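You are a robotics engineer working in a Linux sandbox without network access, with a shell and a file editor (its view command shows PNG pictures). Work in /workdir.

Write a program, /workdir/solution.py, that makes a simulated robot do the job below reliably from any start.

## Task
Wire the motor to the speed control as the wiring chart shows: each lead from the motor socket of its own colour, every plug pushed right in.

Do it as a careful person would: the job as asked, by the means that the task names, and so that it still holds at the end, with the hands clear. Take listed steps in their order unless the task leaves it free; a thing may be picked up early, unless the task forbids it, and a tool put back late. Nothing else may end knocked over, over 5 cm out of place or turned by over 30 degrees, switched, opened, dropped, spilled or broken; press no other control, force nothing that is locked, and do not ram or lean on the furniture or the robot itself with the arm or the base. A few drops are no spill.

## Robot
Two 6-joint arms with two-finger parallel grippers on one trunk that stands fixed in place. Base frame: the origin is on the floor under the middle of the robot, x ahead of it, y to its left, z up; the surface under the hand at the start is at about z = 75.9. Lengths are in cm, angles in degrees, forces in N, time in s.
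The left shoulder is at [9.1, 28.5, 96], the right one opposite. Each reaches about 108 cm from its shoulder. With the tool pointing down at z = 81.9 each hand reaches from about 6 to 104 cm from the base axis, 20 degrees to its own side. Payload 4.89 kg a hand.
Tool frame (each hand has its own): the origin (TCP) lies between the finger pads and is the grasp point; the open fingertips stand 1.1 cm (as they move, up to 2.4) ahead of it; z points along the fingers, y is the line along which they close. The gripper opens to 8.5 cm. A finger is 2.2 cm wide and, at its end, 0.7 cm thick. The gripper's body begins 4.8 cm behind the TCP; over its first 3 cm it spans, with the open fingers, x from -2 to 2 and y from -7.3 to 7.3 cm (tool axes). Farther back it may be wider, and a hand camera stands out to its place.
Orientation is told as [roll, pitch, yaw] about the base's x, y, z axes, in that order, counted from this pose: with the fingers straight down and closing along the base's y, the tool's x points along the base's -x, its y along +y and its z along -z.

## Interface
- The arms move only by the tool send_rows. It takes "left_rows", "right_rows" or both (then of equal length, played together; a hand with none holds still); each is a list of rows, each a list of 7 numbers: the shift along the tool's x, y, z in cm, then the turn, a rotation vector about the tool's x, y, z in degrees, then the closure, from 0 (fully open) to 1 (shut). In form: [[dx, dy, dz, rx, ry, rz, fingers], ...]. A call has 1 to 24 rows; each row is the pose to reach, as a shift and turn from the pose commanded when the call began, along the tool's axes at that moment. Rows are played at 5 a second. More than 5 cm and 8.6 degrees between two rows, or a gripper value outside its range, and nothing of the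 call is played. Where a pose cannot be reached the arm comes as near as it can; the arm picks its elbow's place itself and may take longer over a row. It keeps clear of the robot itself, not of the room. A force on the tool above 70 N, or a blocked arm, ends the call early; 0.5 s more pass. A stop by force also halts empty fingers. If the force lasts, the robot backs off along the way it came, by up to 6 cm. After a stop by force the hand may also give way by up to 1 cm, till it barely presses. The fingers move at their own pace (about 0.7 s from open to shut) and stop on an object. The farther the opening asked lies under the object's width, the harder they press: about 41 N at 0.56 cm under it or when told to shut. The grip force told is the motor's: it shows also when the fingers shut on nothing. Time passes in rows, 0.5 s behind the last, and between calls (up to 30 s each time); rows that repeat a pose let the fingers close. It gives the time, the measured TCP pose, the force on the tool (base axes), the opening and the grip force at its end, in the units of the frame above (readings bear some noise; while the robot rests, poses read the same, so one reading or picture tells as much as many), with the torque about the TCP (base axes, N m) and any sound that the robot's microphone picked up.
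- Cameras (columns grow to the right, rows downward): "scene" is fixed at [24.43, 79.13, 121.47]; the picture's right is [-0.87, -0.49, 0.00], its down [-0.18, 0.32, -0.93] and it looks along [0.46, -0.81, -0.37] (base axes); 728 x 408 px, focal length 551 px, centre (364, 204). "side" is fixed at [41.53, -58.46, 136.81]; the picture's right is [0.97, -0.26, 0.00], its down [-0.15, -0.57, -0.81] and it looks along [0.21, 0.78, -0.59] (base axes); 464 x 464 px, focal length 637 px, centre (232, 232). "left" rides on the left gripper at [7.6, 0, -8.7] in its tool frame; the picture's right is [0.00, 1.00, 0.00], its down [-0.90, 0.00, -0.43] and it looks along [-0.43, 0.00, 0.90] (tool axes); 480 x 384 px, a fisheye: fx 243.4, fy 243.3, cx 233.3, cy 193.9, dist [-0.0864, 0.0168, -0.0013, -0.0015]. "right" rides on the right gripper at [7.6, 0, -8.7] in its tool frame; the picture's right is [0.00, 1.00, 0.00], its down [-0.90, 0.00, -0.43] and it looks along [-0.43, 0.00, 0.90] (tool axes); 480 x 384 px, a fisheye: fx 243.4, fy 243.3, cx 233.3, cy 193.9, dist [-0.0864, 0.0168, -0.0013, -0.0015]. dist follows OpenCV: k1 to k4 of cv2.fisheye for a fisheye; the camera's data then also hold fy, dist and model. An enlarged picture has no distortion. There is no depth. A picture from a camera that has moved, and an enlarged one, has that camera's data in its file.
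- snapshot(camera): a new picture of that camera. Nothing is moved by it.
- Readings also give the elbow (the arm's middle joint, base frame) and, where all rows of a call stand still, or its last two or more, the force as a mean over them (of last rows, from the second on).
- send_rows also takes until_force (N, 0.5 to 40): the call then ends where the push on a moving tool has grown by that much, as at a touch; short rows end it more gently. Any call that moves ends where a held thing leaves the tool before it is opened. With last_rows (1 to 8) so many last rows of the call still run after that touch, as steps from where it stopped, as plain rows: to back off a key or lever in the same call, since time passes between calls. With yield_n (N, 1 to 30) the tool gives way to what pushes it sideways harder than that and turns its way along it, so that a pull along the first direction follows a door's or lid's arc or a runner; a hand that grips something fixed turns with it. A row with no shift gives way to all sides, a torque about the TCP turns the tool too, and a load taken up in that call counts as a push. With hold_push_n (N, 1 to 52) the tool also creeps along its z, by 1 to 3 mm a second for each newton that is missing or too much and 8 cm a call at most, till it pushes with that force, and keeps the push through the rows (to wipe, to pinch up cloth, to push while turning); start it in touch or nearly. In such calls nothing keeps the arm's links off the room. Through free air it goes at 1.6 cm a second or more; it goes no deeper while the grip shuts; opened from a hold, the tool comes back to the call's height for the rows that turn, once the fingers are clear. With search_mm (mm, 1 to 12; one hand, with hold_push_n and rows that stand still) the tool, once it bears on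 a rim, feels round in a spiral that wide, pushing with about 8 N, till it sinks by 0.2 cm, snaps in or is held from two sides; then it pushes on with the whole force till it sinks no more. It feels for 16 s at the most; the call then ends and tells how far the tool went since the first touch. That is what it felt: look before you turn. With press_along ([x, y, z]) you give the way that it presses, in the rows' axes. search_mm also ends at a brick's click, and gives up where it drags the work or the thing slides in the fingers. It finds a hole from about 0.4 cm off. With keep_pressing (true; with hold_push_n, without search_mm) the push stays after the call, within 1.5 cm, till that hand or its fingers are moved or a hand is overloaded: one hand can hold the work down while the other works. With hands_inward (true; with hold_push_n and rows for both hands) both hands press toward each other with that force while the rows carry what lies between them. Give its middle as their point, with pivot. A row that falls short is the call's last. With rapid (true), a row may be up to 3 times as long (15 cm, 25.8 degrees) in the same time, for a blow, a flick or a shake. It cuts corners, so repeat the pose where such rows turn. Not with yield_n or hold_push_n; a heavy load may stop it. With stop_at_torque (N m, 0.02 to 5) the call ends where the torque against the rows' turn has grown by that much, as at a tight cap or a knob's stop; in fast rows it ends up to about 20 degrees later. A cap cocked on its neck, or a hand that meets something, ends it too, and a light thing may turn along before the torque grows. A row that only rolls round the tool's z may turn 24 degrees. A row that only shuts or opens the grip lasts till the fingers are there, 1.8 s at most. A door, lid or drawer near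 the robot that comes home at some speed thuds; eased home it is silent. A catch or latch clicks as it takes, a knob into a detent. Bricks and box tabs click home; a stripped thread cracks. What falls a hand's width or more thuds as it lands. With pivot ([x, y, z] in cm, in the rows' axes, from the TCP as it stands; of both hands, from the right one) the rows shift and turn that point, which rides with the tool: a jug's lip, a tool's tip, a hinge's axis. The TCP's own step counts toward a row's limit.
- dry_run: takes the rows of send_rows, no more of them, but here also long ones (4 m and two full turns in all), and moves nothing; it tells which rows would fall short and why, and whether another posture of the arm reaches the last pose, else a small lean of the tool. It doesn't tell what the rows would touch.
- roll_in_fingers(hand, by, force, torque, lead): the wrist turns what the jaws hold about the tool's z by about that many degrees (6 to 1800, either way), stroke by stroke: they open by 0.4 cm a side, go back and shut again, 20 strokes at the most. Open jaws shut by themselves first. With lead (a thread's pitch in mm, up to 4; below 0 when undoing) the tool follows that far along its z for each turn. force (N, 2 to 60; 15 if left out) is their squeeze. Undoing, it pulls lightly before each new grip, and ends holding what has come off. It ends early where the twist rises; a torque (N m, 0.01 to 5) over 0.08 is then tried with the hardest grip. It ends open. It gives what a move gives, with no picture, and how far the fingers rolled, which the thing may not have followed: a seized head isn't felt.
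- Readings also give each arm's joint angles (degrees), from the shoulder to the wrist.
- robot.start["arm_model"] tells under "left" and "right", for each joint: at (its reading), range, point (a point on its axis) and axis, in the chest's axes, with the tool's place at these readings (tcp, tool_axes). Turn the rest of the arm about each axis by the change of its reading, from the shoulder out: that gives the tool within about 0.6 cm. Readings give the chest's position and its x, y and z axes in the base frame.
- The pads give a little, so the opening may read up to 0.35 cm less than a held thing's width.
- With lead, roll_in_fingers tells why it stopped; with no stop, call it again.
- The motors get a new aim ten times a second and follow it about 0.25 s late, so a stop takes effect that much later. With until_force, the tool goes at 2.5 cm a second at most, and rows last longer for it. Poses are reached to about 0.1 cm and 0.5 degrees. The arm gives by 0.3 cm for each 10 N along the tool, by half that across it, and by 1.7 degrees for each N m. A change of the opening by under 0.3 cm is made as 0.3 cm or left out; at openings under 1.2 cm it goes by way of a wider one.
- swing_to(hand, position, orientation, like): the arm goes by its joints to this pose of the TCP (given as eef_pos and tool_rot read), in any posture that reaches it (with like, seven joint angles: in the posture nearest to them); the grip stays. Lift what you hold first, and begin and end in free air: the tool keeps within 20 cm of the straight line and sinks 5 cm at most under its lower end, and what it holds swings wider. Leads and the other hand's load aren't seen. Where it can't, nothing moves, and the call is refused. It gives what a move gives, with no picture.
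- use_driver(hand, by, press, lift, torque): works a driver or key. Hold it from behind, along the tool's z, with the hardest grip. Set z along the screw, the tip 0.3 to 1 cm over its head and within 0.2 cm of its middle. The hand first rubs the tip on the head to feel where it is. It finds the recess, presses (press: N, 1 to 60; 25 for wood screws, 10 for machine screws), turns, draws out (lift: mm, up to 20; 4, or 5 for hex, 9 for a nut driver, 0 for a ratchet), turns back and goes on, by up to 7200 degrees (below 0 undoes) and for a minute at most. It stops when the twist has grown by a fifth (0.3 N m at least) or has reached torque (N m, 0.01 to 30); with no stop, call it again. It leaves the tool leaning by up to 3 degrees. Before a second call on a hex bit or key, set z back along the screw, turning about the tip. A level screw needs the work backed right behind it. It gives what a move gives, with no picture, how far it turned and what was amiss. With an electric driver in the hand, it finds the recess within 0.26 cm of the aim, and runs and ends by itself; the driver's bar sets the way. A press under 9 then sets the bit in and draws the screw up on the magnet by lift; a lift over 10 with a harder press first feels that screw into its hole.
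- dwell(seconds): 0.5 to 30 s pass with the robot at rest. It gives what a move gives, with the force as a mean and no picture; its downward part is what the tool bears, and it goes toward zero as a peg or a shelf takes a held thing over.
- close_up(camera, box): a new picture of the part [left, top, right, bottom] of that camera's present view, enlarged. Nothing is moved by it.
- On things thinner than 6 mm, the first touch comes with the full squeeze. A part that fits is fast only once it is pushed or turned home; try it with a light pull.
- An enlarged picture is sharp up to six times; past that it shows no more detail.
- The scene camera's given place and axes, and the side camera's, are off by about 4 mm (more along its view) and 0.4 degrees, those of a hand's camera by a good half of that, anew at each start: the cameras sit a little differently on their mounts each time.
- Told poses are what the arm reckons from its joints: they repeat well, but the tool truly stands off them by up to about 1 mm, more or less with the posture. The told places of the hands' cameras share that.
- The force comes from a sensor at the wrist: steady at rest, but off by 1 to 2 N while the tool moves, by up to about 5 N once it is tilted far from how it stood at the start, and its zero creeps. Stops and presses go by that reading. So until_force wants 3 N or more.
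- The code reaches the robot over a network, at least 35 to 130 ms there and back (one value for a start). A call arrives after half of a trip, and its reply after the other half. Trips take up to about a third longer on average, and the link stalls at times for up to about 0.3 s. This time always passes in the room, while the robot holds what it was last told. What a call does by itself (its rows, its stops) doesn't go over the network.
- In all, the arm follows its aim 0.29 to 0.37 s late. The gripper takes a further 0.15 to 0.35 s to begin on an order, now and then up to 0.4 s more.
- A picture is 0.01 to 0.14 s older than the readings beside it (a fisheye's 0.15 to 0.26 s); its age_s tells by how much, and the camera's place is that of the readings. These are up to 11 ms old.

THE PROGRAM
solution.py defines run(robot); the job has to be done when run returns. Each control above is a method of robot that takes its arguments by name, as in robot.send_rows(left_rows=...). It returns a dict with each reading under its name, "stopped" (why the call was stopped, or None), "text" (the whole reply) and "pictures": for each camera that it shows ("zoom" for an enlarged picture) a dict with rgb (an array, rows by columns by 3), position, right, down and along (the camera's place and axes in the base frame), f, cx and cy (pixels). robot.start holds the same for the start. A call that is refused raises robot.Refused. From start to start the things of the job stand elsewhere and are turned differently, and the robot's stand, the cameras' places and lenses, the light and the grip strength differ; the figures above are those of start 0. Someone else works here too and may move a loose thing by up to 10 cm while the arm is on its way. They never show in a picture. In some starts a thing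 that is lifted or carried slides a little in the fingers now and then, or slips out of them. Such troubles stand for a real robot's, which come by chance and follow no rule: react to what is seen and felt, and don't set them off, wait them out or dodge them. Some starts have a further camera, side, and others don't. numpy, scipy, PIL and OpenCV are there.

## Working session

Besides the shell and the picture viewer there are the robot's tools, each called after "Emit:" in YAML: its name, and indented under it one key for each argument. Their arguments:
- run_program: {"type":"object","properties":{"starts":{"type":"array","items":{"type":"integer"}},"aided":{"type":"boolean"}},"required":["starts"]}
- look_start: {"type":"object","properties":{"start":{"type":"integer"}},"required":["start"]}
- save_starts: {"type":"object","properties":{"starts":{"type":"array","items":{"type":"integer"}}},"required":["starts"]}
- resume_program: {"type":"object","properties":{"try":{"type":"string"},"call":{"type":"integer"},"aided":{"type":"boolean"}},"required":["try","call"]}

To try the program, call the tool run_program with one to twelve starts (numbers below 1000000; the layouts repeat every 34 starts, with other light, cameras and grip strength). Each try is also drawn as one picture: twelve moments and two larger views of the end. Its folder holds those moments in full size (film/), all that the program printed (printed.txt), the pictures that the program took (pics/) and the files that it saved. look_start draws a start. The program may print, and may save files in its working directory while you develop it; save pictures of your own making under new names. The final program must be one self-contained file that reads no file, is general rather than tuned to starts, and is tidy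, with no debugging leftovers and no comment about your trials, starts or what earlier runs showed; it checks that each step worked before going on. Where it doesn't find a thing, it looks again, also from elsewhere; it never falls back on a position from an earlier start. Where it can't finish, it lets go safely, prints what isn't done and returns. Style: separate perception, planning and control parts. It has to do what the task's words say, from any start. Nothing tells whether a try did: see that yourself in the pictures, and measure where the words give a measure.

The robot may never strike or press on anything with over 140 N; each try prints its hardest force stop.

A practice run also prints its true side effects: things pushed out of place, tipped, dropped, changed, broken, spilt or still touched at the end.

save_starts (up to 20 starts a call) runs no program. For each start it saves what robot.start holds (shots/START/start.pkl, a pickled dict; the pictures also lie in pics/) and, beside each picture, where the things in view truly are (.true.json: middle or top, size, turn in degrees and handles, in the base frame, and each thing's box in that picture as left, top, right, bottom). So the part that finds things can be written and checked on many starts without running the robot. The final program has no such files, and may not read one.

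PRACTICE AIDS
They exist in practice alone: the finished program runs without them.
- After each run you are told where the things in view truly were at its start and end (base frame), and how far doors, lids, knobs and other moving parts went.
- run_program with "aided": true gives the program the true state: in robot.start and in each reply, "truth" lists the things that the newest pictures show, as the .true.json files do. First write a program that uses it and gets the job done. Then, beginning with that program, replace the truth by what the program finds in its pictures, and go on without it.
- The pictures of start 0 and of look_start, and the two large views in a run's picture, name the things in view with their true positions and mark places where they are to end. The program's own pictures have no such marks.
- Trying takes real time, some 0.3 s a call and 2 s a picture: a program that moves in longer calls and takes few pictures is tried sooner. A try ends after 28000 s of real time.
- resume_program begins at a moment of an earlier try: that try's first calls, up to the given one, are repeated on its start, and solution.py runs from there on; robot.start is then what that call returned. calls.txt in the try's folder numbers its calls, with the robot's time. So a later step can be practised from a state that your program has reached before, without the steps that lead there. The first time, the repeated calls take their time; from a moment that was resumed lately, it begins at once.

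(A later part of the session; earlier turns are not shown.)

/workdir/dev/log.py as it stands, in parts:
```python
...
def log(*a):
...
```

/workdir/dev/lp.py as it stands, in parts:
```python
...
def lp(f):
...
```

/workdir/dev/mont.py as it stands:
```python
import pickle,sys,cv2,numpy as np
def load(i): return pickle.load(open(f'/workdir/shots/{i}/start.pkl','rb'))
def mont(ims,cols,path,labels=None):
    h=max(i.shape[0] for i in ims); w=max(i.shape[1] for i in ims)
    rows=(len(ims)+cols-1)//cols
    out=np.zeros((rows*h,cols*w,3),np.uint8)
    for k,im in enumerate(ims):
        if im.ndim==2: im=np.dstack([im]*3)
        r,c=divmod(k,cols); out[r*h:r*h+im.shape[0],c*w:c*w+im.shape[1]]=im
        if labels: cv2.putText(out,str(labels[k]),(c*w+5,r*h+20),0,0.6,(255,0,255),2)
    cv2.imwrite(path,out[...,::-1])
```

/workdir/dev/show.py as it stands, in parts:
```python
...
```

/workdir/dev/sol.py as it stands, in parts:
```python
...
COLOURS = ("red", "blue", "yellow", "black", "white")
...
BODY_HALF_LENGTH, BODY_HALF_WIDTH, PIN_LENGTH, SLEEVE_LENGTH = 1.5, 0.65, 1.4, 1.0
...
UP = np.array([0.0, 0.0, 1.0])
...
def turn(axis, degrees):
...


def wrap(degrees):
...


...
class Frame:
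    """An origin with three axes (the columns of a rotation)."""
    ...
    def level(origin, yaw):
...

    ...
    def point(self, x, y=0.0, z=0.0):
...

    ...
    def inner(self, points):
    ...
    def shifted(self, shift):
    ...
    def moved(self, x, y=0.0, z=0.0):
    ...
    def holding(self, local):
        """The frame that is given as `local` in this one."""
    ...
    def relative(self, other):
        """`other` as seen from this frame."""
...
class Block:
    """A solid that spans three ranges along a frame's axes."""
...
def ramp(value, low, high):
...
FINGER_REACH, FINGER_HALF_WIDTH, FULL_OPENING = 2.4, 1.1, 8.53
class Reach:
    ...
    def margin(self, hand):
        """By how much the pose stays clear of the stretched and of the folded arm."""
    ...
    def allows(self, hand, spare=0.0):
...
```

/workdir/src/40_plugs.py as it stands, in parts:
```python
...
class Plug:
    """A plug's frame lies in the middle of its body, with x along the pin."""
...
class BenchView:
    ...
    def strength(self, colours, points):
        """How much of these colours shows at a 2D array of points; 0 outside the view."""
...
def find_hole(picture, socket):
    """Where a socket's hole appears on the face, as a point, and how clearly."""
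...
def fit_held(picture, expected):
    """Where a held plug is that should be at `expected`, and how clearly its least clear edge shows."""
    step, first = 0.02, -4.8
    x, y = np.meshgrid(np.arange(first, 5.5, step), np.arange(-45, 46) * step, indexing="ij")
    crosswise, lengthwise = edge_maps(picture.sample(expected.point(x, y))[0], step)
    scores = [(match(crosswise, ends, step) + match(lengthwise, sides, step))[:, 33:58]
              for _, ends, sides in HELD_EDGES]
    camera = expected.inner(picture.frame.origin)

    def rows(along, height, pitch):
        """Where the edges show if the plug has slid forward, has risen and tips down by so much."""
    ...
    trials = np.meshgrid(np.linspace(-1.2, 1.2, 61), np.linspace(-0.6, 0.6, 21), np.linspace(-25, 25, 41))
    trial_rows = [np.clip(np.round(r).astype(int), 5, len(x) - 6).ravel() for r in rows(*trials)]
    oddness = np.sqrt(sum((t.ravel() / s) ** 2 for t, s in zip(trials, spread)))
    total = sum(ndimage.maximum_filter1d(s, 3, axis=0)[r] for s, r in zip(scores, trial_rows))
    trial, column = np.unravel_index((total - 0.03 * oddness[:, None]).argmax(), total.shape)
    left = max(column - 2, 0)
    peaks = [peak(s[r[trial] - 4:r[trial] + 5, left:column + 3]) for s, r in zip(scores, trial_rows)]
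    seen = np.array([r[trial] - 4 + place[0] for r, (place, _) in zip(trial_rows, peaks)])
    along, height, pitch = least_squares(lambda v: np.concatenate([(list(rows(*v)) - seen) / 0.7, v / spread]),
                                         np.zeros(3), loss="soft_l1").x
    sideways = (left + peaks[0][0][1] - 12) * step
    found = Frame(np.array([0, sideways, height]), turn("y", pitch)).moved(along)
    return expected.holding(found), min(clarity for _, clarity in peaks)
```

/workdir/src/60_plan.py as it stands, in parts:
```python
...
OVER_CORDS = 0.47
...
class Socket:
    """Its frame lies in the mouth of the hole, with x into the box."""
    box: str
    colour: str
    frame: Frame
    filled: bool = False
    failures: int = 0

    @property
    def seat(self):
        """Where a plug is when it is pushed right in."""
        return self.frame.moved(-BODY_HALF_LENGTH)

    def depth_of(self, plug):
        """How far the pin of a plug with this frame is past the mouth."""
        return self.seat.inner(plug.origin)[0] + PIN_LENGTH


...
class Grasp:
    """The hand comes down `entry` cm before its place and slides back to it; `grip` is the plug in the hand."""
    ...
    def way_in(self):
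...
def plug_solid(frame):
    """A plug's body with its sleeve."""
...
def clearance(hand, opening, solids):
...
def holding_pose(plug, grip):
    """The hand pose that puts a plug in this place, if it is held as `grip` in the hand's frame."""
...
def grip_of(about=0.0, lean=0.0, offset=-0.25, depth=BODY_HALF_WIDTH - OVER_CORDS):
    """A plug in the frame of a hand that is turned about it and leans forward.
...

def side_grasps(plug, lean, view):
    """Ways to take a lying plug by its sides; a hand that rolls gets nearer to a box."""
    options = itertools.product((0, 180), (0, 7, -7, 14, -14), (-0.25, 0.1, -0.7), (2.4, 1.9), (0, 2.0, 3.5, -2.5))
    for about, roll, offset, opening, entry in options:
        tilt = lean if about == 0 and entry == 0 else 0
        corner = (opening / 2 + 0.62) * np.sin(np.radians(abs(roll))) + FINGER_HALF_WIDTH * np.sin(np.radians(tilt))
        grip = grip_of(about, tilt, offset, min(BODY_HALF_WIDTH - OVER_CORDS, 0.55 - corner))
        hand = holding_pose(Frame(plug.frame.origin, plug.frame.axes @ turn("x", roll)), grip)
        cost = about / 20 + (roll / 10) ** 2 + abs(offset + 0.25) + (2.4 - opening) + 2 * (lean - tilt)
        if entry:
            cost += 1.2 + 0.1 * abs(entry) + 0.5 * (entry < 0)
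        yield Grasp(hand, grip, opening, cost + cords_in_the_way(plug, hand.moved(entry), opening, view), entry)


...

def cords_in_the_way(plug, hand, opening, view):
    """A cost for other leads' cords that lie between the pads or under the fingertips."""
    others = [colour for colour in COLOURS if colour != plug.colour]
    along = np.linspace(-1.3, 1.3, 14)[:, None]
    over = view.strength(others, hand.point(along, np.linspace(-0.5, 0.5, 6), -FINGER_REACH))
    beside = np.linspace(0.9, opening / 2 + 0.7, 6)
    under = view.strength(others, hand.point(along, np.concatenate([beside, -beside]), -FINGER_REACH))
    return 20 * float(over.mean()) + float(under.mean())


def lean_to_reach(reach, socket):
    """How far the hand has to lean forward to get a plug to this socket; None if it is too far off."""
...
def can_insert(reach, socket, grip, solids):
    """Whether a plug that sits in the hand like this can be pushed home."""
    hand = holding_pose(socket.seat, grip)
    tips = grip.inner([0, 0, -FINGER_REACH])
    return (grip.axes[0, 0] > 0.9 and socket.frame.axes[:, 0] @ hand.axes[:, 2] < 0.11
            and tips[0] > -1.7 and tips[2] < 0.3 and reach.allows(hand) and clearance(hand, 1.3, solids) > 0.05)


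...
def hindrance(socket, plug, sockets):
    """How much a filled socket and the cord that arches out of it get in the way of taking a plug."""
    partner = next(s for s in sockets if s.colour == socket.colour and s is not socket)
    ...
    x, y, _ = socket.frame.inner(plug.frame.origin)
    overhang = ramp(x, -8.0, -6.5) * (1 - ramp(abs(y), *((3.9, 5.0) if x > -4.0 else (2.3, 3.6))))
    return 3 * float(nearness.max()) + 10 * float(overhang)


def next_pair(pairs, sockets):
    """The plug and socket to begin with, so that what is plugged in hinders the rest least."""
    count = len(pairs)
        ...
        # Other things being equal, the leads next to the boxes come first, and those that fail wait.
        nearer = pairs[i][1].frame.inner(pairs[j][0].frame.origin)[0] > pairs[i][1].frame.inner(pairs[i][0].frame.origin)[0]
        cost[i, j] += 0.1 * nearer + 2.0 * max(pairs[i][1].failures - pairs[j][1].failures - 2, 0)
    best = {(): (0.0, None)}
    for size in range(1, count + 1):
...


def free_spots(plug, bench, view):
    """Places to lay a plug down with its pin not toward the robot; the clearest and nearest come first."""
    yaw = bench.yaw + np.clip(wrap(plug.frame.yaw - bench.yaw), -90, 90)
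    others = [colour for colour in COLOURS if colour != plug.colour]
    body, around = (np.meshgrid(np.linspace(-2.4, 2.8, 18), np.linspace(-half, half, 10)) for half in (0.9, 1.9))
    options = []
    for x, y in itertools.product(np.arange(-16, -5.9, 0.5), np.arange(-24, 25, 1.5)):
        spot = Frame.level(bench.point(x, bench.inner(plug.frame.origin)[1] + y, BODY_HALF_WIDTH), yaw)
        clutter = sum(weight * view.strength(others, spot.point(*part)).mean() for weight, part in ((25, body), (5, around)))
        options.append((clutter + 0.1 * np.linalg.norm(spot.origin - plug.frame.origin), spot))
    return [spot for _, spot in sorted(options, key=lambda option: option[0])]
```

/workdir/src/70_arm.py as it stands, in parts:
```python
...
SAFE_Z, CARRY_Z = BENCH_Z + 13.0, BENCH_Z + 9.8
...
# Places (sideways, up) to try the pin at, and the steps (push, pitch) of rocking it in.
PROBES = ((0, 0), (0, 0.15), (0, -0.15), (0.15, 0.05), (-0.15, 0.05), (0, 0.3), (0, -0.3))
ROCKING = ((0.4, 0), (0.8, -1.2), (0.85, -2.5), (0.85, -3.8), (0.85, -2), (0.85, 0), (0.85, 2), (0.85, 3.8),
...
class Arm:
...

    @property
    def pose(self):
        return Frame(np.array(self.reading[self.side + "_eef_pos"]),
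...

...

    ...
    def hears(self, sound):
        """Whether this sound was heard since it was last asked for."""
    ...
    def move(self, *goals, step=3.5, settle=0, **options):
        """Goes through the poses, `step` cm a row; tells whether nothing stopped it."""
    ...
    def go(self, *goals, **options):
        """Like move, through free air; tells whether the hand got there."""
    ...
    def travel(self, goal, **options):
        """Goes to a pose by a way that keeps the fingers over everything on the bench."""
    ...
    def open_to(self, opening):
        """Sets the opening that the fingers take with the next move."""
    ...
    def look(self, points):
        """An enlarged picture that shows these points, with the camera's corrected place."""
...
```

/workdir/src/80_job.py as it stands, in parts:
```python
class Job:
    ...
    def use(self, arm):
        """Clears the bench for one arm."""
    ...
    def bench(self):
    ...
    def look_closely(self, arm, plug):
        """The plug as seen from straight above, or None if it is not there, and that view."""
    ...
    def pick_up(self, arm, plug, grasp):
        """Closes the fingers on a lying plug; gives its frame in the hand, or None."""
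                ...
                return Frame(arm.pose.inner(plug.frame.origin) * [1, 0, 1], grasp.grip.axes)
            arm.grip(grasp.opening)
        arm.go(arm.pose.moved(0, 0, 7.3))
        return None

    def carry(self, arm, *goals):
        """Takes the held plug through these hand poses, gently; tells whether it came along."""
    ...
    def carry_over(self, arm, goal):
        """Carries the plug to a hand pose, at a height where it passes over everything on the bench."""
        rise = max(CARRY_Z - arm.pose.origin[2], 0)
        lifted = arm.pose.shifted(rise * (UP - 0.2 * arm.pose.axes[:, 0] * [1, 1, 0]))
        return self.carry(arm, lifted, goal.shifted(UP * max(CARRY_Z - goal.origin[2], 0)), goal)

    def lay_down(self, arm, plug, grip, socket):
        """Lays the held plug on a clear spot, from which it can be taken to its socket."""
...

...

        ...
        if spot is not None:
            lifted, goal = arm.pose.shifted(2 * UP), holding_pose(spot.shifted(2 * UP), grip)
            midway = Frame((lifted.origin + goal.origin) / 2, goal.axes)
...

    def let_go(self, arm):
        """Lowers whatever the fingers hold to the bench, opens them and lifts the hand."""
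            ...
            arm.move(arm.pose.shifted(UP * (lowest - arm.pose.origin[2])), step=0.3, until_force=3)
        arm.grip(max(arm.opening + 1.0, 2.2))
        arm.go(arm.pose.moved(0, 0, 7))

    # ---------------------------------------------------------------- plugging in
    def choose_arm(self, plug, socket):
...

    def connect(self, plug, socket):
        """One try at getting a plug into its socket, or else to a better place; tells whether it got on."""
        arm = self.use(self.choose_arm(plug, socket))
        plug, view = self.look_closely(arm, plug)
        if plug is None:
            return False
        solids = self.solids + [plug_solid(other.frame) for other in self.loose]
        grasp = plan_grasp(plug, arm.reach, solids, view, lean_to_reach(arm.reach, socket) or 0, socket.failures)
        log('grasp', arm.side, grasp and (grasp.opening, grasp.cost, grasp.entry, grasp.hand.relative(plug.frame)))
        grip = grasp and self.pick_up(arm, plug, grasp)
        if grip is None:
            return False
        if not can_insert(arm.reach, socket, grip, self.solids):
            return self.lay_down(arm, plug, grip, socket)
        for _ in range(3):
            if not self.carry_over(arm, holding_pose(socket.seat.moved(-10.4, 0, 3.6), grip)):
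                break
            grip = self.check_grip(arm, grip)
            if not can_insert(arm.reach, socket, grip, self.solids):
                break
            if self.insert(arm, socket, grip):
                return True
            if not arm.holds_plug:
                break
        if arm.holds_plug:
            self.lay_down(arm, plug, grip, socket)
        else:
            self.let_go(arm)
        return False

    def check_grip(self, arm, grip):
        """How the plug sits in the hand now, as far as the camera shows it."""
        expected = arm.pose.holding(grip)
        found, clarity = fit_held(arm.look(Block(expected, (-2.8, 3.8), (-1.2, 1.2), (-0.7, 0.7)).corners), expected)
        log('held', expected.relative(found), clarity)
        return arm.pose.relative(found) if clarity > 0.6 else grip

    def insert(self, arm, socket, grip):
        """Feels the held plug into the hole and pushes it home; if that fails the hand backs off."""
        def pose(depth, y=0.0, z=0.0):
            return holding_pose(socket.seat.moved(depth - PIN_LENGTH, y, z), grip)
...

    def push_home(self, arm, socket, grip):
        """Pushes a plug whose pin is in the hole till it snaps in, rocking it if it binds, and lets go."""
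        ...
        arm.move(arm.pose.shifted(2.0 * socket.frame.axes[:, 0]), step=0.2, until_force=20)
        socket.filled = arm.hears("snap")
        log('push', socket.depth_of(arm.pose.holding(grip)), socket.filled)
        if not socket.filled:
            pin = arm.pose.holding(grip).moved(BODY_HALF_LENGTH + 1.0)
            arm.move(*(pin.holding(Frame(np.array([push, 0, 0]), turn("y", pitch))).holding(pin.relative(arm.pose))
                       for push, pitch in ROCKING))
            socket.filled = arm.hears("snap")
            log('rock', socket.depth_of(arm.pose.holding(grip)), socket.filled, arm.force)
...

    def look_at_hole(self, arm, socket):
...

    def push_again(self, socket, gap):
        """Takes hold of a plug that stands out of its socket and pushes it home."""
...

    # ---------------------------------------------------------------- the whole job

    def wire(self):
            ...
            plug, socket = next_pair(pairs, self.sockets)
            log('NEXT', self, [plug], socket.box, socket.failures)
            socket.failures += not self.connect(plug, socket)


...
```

View /workdir/v/a.png

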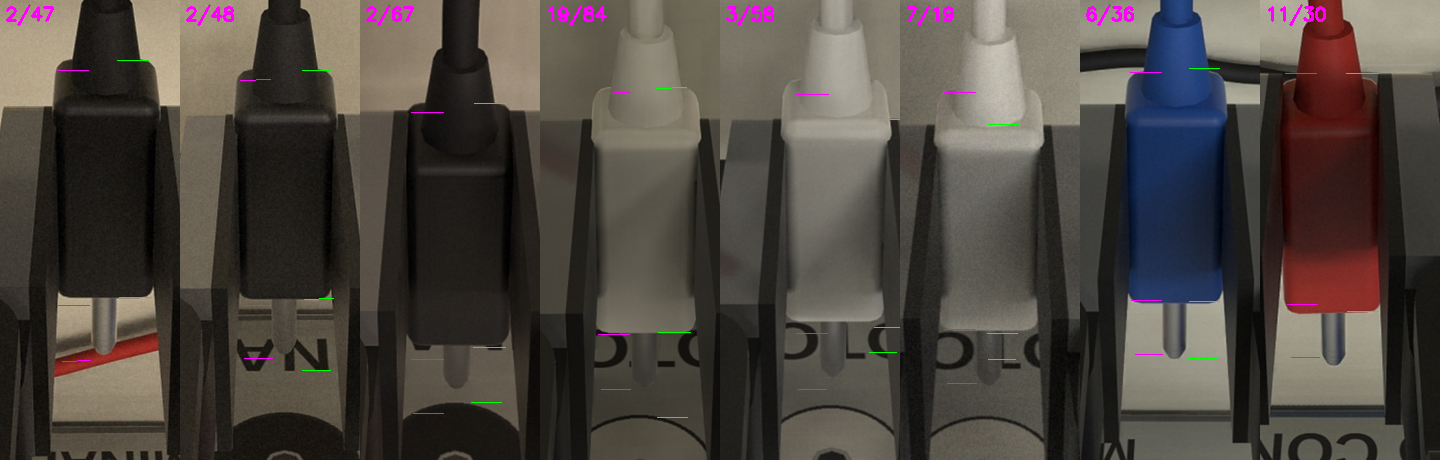

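```bash
cd /workdir && rm -f v/a.png && python3 dev/show.py runs/014_start19 4 0.75 '01[0-9]_look_closely.pkl' '02[0-9]_look_closely.pkl' '03[01]_look_closely.pkl' '005_survey.pkl' '006_survey.pkl' '09[67]_look_closely.pkl'; sed -n 9,30p runs/014_start19/log.txt | cut -c1-200
```

```text
25 #6 fit left [-0.12 0.02 0.27 0.03 -0.12 0.25] 0.57
25 #6 motor [64.25 38.19 75.91] 45.19 [yellow black red white blue] 1.00
27 #9 plugs  [bla -8.7 6.8 89 1.09; bla -8.7 -34.2 -89 1.08; blu -5.7 11.3 89 1.08; yel -15.4 -37.5 -88 1.06; yel -17.3 3.6 91 1.04; blu -5.7 -29.7 -89 1.04; red -2.4 -33.3 -90 1.03; red -1.1 7.5 88 1
27 #9 NEXT  [red -1.1 7.5 88 1.01] control 0
32 #10 close  [blu -5.7 11.1 89 1.11; red -1.0 7.4 88 1.01]
32 #10 grasp left [3.80 6.50 0.00 <[0.40 -0.00 -2.52]|[7.00 0.00 90.00]>]
40 #10 down [-0.10 -0.01 -0.10] True
42 #10 grip 2.99 35.30
42 #10 spot <[-11.50 -0.11 0.65]|[0.00 0.00 88.36]>
54 #10 carry True 2.99 None
62 #13 plugs  [blu -5.7 -29.8 -89 1.09; blu -5.7 11.3 89 1.08; bla -8.7 6.8 89 1.08; yel -17.2 3.5 91 1.04; yel -15.4 -37.5 -88 1.04; red -11.7 0.3 99 1.03; bla -8.7 -34.2 -89 0.96; whi -12.5 -31.6 -9
62 #13 NEXT  [red -0.3 -38.8 -81 0.84] motor 0
67 #14 close  [red -0.3 -38.1 -80 0.51]
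67 #14 grasp left [3.95 7.01 0.00 <[0.40 -0.00 -2.52]|[-6.89 1.21 -80.07]>]
75 #14 down [-0.03 0.07 -0.01] False
77 #14 grip 3.04 34.60
77 #14 spot <[-6.50 -41.15 0.65]|[0.00 0.00 -80.43]>
78 #14 carry False 3.04 stopped in row 4 (left hand): the force on the tool changed by as much as was asked; the commanded pose now li
86 #17 plugs  [bla -8.7 6.8 89 1.08; blu -5.7 11.3 89 1.08; blu -5.7 -29.8 -89 1.08; yel -15.4 -37.5 -88 1.05; bla -8.7 -34.2 -89 1.02; yel -17.2 3.5 92 0.97; red -12.2 0.6 101 0.95; whi -12.5 -31.6 -
86 #17 NEXT  [red -0.6 -37.0 99 0.68] motor 0
91 #18 close  [red -0.1 -38.3 -79 0.68; bla -8.3 -32.4 -79 0.57]
91 #18 grasp left [3.95 7.41 0.00 <[0.75 0.00 -2.52]|[-6.89 1.21 -80.07]>]
```

View /workdir/v/a.png

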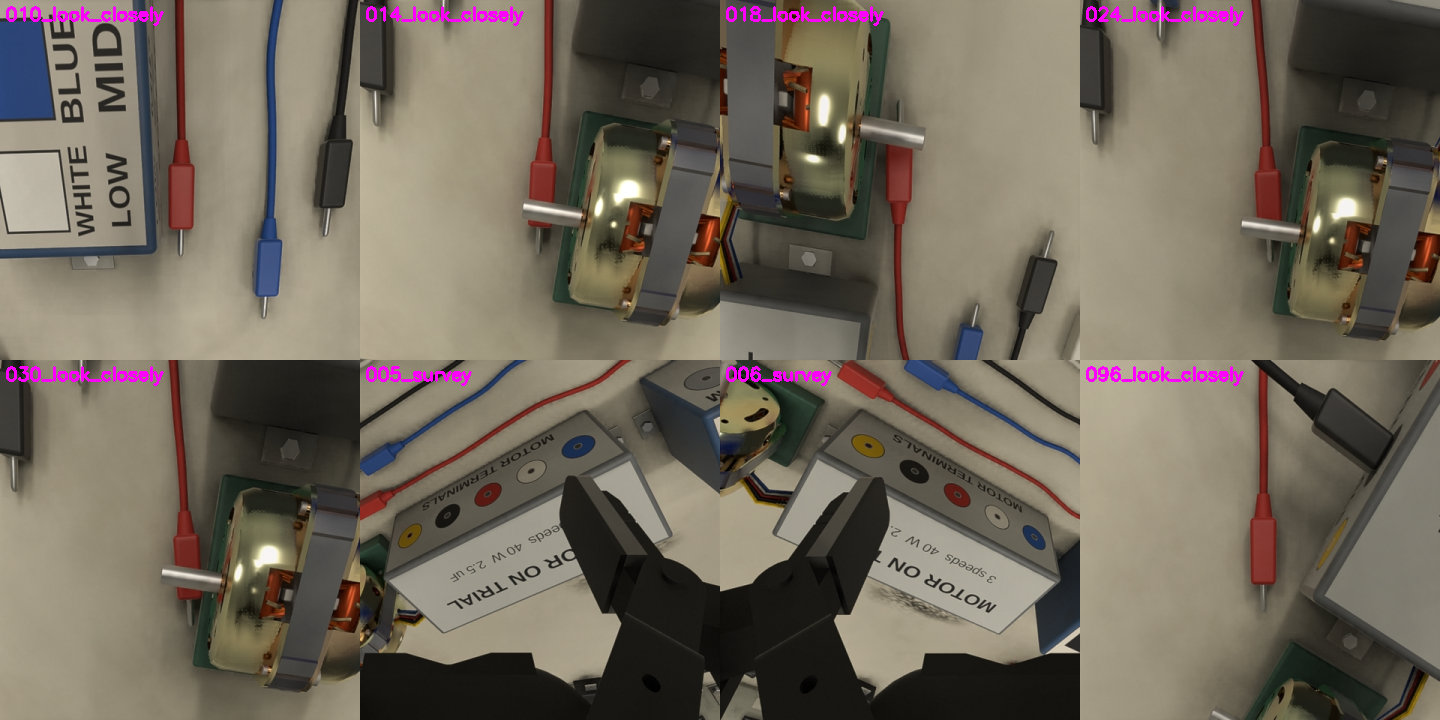

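```bash
cd /workdir && python3 - <<'E'
p='src/60_plan.py'; t=open(p).read()
t=t.replace("    failures: int = 0","    tries: int = 0")
i=t.index('def side_grasps'); j=t.index('def cords_in_the_way')
t=t[:i]+'''def side_grasps(plug, least_lean, view):
    """Ways to take a lying plug by its sides; a hand that rolls or leans gets nearer to a box."""
    approaches = [(lean, 0) for lean in (0, 6, 12, 24)] + [(0, entry) for entry in (2.0, 3.5, -2.5)]
    for about, roll, offset, opening, (lean, entry) in itertools.product(
            (0, 180), (0, 7, -7, 14, -14, 20, -20), (-0.25, 0.1, -0.7), (2.4, 1.9), approaches):
        corner = [opening / 2 + 0.62, FINGER_HALF_WIDTH - offset] @ np.sin(np.radians([abs(roll), lean]))
        if corner > 0.75:
            continue
        grip = grip_of(about, lean, offset, min(BODY_HALF_WIDTH - OVER_CORDS, 0.55 - corner))
        hand = holding_pose(Frame(plug.frame.origin, plug.frame.axes @ turn("x", roll)), grip)
        cost = (about / 20 + (roll / 10) ** 2 + (lean / 11) ** 2 + 4 * (lean < least_lean)
                + abs(offset + 0.25) + (2.4 - opening) + cords_in_the_way(plug, hand.moved(entry), opening, view))
        if entry:
            cost += 1.2 + 0.1 * abs(entry) + 0.5 * (entry < 0)
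        yield Grasp(hand, grip, opening, cost, entry)


def end_grasps(plug):
    """Ways to pinch the two ends of a plug's body, over its pin and sleeve: good enough to shift it."""
    for about, askew, lean, offset in itertools.product((90, -90), (0, 5, -5, 11, -11), (0, 7, 14, 21, 28),
                                                        (0, -0.3, -0.55, -0.8, -1.05)):
        if (FINGER_HALF_WIDTH - offset) * np.sin(np.radians(lean)) < 0.75:
            grip = grip_of(about, lean, offset, -0.12)
            hand = holding_pose(Frame(plug.frame.origin, plug.frame.axes @ turn("z", askew)), grip)
            yield Grasp(hand, grip, 3.8, 7 + (askew / 4.5) ** 2 + (lean / 20) ** 2 + 2 * offset ** 2)


def plan_grasp(plug, reach, solids, view, least_lean, tries):
    """The best way to take a lying plug, or None; after several tries other ways get their turn."""
    chance, scatter = np.random.default_rng(tries), np.clip(1.5 * (tries - 1), 0, 6)
    options = [*end_grasps(plug), *side_grasps(plug, least_lean, view)]
    for grasp in options:
        grasp.cost += chance.uniform(0, scatter) + 20 * (tries % 5 == 4 and grasp.grip.axes[0, 0] > 0.5)
    for grasp in sorted(options, key=lambda grasp: grasp.cost):
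        if all(reach.allows(pose) and clearance(pose, grasp.opening, solids) > 0.12 for pose in grasp.way_in[::-1]):
            return grasp
    return None


'''+t[j:]
t=t.replace("grip.axes[0, 0] > 0.9 and","grip.axes[0, 0] > 0.94 and")
t=t.replace('''    overhang = ramp(x, -8.0, -6.5) * (1 - ramp(abs(y), *((3.9, 5.0) if x > -4.0 else (2.3, 3.6))))
    return 3 * float(nearness.max()) + 10 * float(overhang)
''','''    overhang = ramp(x, -8.0, -6.5) * (1 - ramp(abs(y), *((3.9, 5.0) if x > -4.0 else (2.3, 3.6))))
    # A plug may yet be swept toward the box when the other end of its lead is moved.
    adrift = socket.colour != plug.colour and not any(s.filled for s in sockets if s.colour == plug.colour)
    risk = adrift * ramp(x, -10.0, -6.0) * (1 - ramp(abs(y), 5.0, 9.0))
    return float(3 * nearness.max() + 10 * overhang + 2 * risk)
''')
t=t.replace('''        nearer = pairs[i][1].frame.inner(pairs[j][0].frame.origin)[0] > pairs[i][1].frame.inner(pairs[i][0].frame.origin)[0]
        cost[i, j] += 0.1 * nearer + 2.0 * max(pairs[i][1].failures - pairs[j][1].failures - 2, 0)
''','''        (plug, socket), (later_plug, later_socket) = pairs[i], pairs[j]
        nearer = (later_plug.frame.origin - plug.frame.origin) @ socket.frame.axes[:, 0] > 0
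        cost[i, j] += 0.1 * nearer + 2.0 * max(socket.tries - later_socket.tries - 3, 0)
''')
i=t.index('def free_spots')
t=t[:i]+'''def free_spots(plug, bench, view):
    """Places to lay a plug down with its pin not toward the robot, the best first.

    A good place is clear of other leads, near, and does not push or pull the plug's own cord.
    """
    yaw = bench.yaw + np.clip(wrap(plug.frame.yaw - bench.yaw), -90, 90)
    others = [colour for colour in COLOURS if colour != plug.colour]
    body, around = (np.meshgrid(np.linspace(-2.4, 2.8, 18), np.linspace(-half, half, 10)) for half in (0.9, 1.9))
    options = []
    for x, y in itertools.product(np.arange(-16, -5.9, 0.5), np.arange(-24, 25, 1.5)):
        spot = Frame.level(bench.point(x, bench.inner(plug.frame.origin)[1] + y, BODY_HALF_WIDTH), yaw)
        under, beside = (view.strength(others, spot.point(*part)).mean() for part in (body, around))
        way = np.linalg.norm(spot.origin - plug.frame.origin)
        options.append((25 * under + 5 * beside + 0.08 * way + 0.2 * abs(y), spot))
    return [spot for _, spot in sorted(options, key=lambda option: option[0])]


'''
open(p,'w').write(t)

p='src/40_plugs.py'; t=open(p).read()
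old=t[t.index("    along, height, pitch = least_squares("):t.index("    sideways = (left")]
t=t.replace(old,'''    along, height, pitch = least_squares(
        lambda v: np.concatenate([np.arcsinh((list(rows(*v)) - seen) / [0.7, 0.7, 1.2]), v / spread]), np.zeros(3)).x
''')
open(p,'w').write(t)

p='src/80_job.py'; t=open(p).read()
old=t[t.index("        rise = max(CARRY_Z"):t.index("    def lay_down")]
t=t.replace(old,'''        rise = max(CARRY_Z - arm.pose.origin[2], 0)
        lifted = arm.pose.moved(-0.2 * rise, 0, rise)
        return self.carry(arm, lifted, goal.shifted(UP * max(CARRY_Z - goal.origin[2], 0)), goal)

''')
old=t[t.index("            lifted, goal = arm.pose.shifted(2 * UP)"):t.index("    def let_go")]
t=t.replace(old,'''            lifted = arm.pose.shifted(self.bench.axes @ [-2.0, 0, 1.7])
            goal = holding_pose(spot.shifted(1.7 * UP), grip)
            midway = Frame((lifted.origin + goal.origin) / 2, goal.axes)
            if np.linalg.norm(goal.origin - lifted.origin) < 12 and clearance(midway, arm.opening, self.solids) > 0.5:
                self.carry(arm, lifted, goal)
            else:
                self.carry_over(arm, goal)
        self.let_go(arm)

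''')
i=t.index('    def connect(self'); j=t.index('    def push_home')
t=t[:i]+'''    def connect(self, plug, socket):
        """One try at getting a plug into its socket; it may only get the plug to a better place."""
        arm = self.use(self.choose_arm(plug, socket))
        plug, view = self.look_closely(arm, plug)
        if plug is None:
            return
        solids = self.solids + [plug_solid(other.frame) for other in self.loose]
        grasp = plan_grasp(plug, arm.reach, solids, view, lean_to_reach(arm.reach, socket) or 0, socket.tries)
        log('grasp', arm.side, grasp and (grasp.opening, grasp.cost, grasp.entry, grasp.hand.relative(plug.frame)))
        if grasp is None:
            return self.make_room(plug, view)
        grip = self.pick_up(arm, plug, grasp)
        if grip is None:
            return
        for _ in range(2):
            if not (can_insert(arm.reach, socket, grip, self.solids)
                    and self.carry_over(arm, holding_pose(socket.seat.moved(-10.4, 0, 3.6), grip))):
                break
            grip = self.check_grip(arm, grip)
            if can_insert(arm.reach, socket, grip, self.solids) and self.insert(arm, socket, grip):
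                return
        if arm.holds_plug:
            self.lay_down(arm, plug, grip, socket)
        else:
            self.let_go(arm)

    def check_grip(self, arm, grip):
        """How the plug sits in the hand now. What looks odd is checked against other backgrounds."""
        changes = []
        for _ in range(3):
            expected = arm.pose.holding(grip)
            picture = arm.look(Block(expected, (-2.8, 3.8), (-1.2, 1.2), (-0.7, 0.7)).corners)
            change, clarity = fit_held(picture, expected)
            log('held', change, clarity)
            changes.append(change if clarity > 0.55 else np.zeros(4))
            usual = clarity > 0.55 and (np.abs(changes[0]) < [0.3, 0.25, 0.1, 1.5]).all()
            if usual or len(changes) == 3 or not self.carry(arm, arm.pose.shifted(-1.1 * UP)):
                break
        *shift, pitch = np.median(changes, axis=0)
        return grip.holding(Frame(np.array(shift), turn("y", pitch)))

    def insert(self, arm, socket, grip):
        """Feels the held plug into the hole and pushes it home; if that fails the hand backs off."""
        def pose(depth, y=0.0, z=0.0):
            return holding_pose(socket.seat.moved(depth - PIN_LENGTH, y, z), grip)

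        if not self.carry(arm, pose(-2.4, 0, 3.6), pose(-2.4), pose(-1.3)):
            return False
        hole, clarity = find_hole(self.look_at_hole(arm, socket), socket.frame)
        y = socket.frame.inner(hole)[1] if clarity > 0.8 else 0.0
        log('hole', y, clarity)
        for dy, dz in PROBES:
            arm.move(pose(-0.5, y + dy, dz), pose(0.65, y + dy, dz), step=0.15, until_force=9)
            log('probe', dy, dz, socket.frame.inner(arm.pose.holding(grip).point(2.9)), arm.reading['stopped'] is not None)
            if socket.depth_of(arm.pose.holding(grip)) > 0.3:
                if self.push_home(arm, socket, grip):
                    return True
                break
            arm.move(pose(-0.6, y + dy, dz), step=0.5)
        arm.move(pose(-3.0), step=0.5)
        return False

'''+t[j:]
i=t.index('    def push_again'); j=t.index('    # ---------------------------------------------------------------- the whole job')
t=t[:i]+'''    def take_seated(self, socket, gap=0.0):
        """Closes the fingers on a plug that is in a socket; gives the arm and the plug's frame in the hand, or None."""
        arm = self.use(max(self.workers, key=lambda a: a.reach.margin(holding_pose(socket.seat, grip_of()))))
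        grip = grip_of(lean=lean_to_reach(arm.reach, socket) or 0, offset=-0.4)
        hand = holding_pose(socket.seat.moved(-gap), grip)
        arm.open_to(2.2)
        if arm.travel(hand.moved(0, 0, 6)) and arm.move(hand, step=0.5, until_force=5):
            arm.grip(0)
            if arm.holds_plug:
                return arm, grip
        arm.release()
        return arm, None

    def push_again(self, socket, gap):
        """Pushes a plug home that stands out of its socket."""
        arm, grip = self.take_seated(socket, gap)
        if grip is not None and not self.push_home(arm, socket, grip):
            arm.release()

    def make_room(self, plug, view):
        """Moves the plug away that is most in the way of taking this one, even one that is plugged in."""
        def apart(frame):
            return np.linalg.norm((frame.origin - plug.frame.origin)[:2])

        socket = min((s for s in self.sockets if s.filled), key=lambda s: apart(s.seat.moved(-1)), default=None)
        log('room', socket and socket.colour)
        if socket is not None and apart(socket.seat.moved(-1)) < 6:
            arm, grip = self.take_seated(socket)
            if grip is not None:
                arm.move(arm.pose.shifted(-3.0 * socket.frame.axes[:, 0]), step=0.3, until_force=20)
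                if socket.depth_of(arm.pose.holding(grip)) < -0.5:
                    socket.filled = False
                    self.lay_down(arm, Plug(socket.colour, socket.seat, 1.0), grip, socket)
                else:
                    arm.release()

'''+t[j:]
t=t.replace('''        socket.filled = arm.hears("snap")
        log('push', socket.depth_of(arm.pose.holding(grip)), socket.filled)
        if not socket.filled:''','''        home = arm.hears("snap")
        log('push', socket.depth_of(arm.pose.holding(grip)), home)
        if not home:''')
t=t.replace('''            socket.filled = arm.hears("snap")
            log('rock', socket.depth_of(arm.pose.holding(grip)), socket.filled, arm.force)
        if socket.filled:
            arm.grip(2.2)
            arm.go(arm.pose.moved(0, 0, 6))
        return socket.filled
''','''            home = arm.hears("snap")
            log('rock', socket.depth_of(arm.pose.holding(grip)), home, arm.force)
        if home:
            socket.filled = True
            arm.release()
        return home
''')
t=t.replace('''        arm.grip(max(arm.opening + 1.0, 2.2))
        arm.go(arm.pose.moved(0, 0, 7))
''','''        arm.release()
''')
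t=t.replace('''            arm.grip(grasp.opening)
        arm.go(arm.pose.moved(0, 0, 7.3))
        return None
''','''        arm.release(grasp.opening)
        return None
''')
t=t.replace('''socket.box, socket.failures)
            socket.failures += not self.connect(plug, socket)
''','''socket.box, socket.tries)
            self.connect(plug, socket)
            socket.tries += 1
''')
open(p,'w').write(t)

p='src/70_arm.py'; t=open(p).read()
t=t.replace('''    @property
    def holds_plug''','''    def release(self, opening=None):
        """Opens the fingers a little and draws the hand back."""
        self.grip(opening or max(self.opening + 0.9 * (self.closure == 1), 2.2))
        self.go(self.pose.moved(0, 0, 7))

    @property
    def holds_plug''')
t=t.replace("PROBES = ((0, 0), (0, 0.15), (0, -0.15), (0.15, 0.05), (-0.15, 0.05), (0, 0.3), (0, -0.3))","PROBES = ((0, 0.04), (0, 0.18), (0, -0.1), (0, 0.32), (0.15, 0.08), (-0.15, 0.08), (0, -0.25))")
open(p,'w').write(t)

p='src/40_plugs.py'; t=open(p).read()
t=t.replace('''    found = Frame(np.array([0, sideways, height]), turn("y", pitch)).moved(along)
    return expected.holding(found), min(clarity for _, clarity in peaks)
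''','''    shift = turn("y", pitch)[:, 0] * along + [0, sideways, height]
    return np.append(shift, pitch), min(clarity for _, clarity in peaks)
''')
t=t.replace('''"""Where a held plug is that should be at `expected`, and how clearly its least clear edge shows."""''','''"""How far a held plug is off its expected frame (x, y, z, pitch), and how clearly its edges show."""''')
open(p,'w').write(t)
E
python3 dev/build.py dev/log.py && cat > /tmp/h.py <<'E'
import sys,re; sys.path.insert(0,'/workdir/dev')
from lp import *
R=[]
for d in sorted(glob.glob(sys.argv[1])):
  fs=sorted(glob.glob(d+'/*.pkl'))
  for z,a in zip(fs,fs[1:]):
    if 'check_grip' in a and 'check_grip' not in z:
        p=lp(a); g0=Frame(*p.d['note']['grip']); col=p.d['note']['socket'][0]
        e=p.hand.holding(g0); r,cl=fit_held(p,e)
        T=min((t for t in p.d['truth'] if t['name']==col+' plug'),key=lambda t:np.linalg.norm(e.inner(t['centre'])))
        tr=e.inner(T['centre'])-[0.2,0,0]; tp=90-T['tilt']-Rotation.from_matrix(e.axes).as_euler('xyz',degrees=True)[1]
        A=np.array([*r,cl,*tr,tp]); R.append(A)
        if abs(A[3]-A[8])>1.3 or np.abs(A[[0,2]]-A[[5,7]]).max()>0.16 or abs(A[8])>2.5: print(a[5:-15],col[:3],'%.2f %.2f %.2f %.1f (%.2f) T %.2f %.2f %.2f %.0f |'%tuple(A))
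R=np.array(R); np.set_printoptions(precision=2,suppress=True)
E_=R[...,:4]-R[...,5:]
print(len(R),'fit-true mean',E_.mean(0),'sd',E_.std(0))
E
python3 /tmp/h.py 'runs/01[24]*'
```

```text
012_start22/014 bla -0.08 0.03 -0.05 -6.1 (1.19) T -0.11 0.01 -0.02 -1 |
012_start22/016 bla 0.01 -0.01 0.03 4.9 (1.18) T -0.05 -0.07 0.13 6 |
012_start22/062 bla -0.07 0.03 -0.02 -4.9 (1.18) T -0.01 -0.04 -0.01 -5 |
012_start22/080 yel -0.15 -0.02 -0.02 -2.9 (1.13) T -0.09 -0.05 0.03 -3 |
014_start11/037 blu 0.39 -0.02 0.04 3.4 (1.17) T 0.27 0.02 0.31 4 |
014_start11/079 whi -0.05 0.00 0.03 -2.3 (0.95) T -0.05 0.03 0.05 -3 |
014_start16/025 bla 0.10 -0.08 0.04 -7.5 (1.17) T 0.14 0.02 0.15 -7 |
014_start16/030 bla 0.10 -0.06 0.01 2.6 (1.18) T 0.18 -0.01 0.06 3 |
014_start2/047 bla -0.12 -0.01 -0.06 -5.3 (1.16) T -0.21 0.05 -0.05 0 |
014_start2/050 bla -0.02 -0.00 0.04 -3.6 (1.13) T -0.13 -0.06 0.16 0 |
014_start2/059 red -0.07 -0.01 0.00 4.2 (1.18) T -0.11 -0.04 0.14 5 |
014_start2/066 bla -0.20 -0.01 -0.01 5.9 (1.15) T -0.16 -0.04 0.09 6 |
124 fit-true mean [-0.03 -0.02 -0.02 -0.4 ] sd [0.06 0.06 0.05 0.8 ]
```

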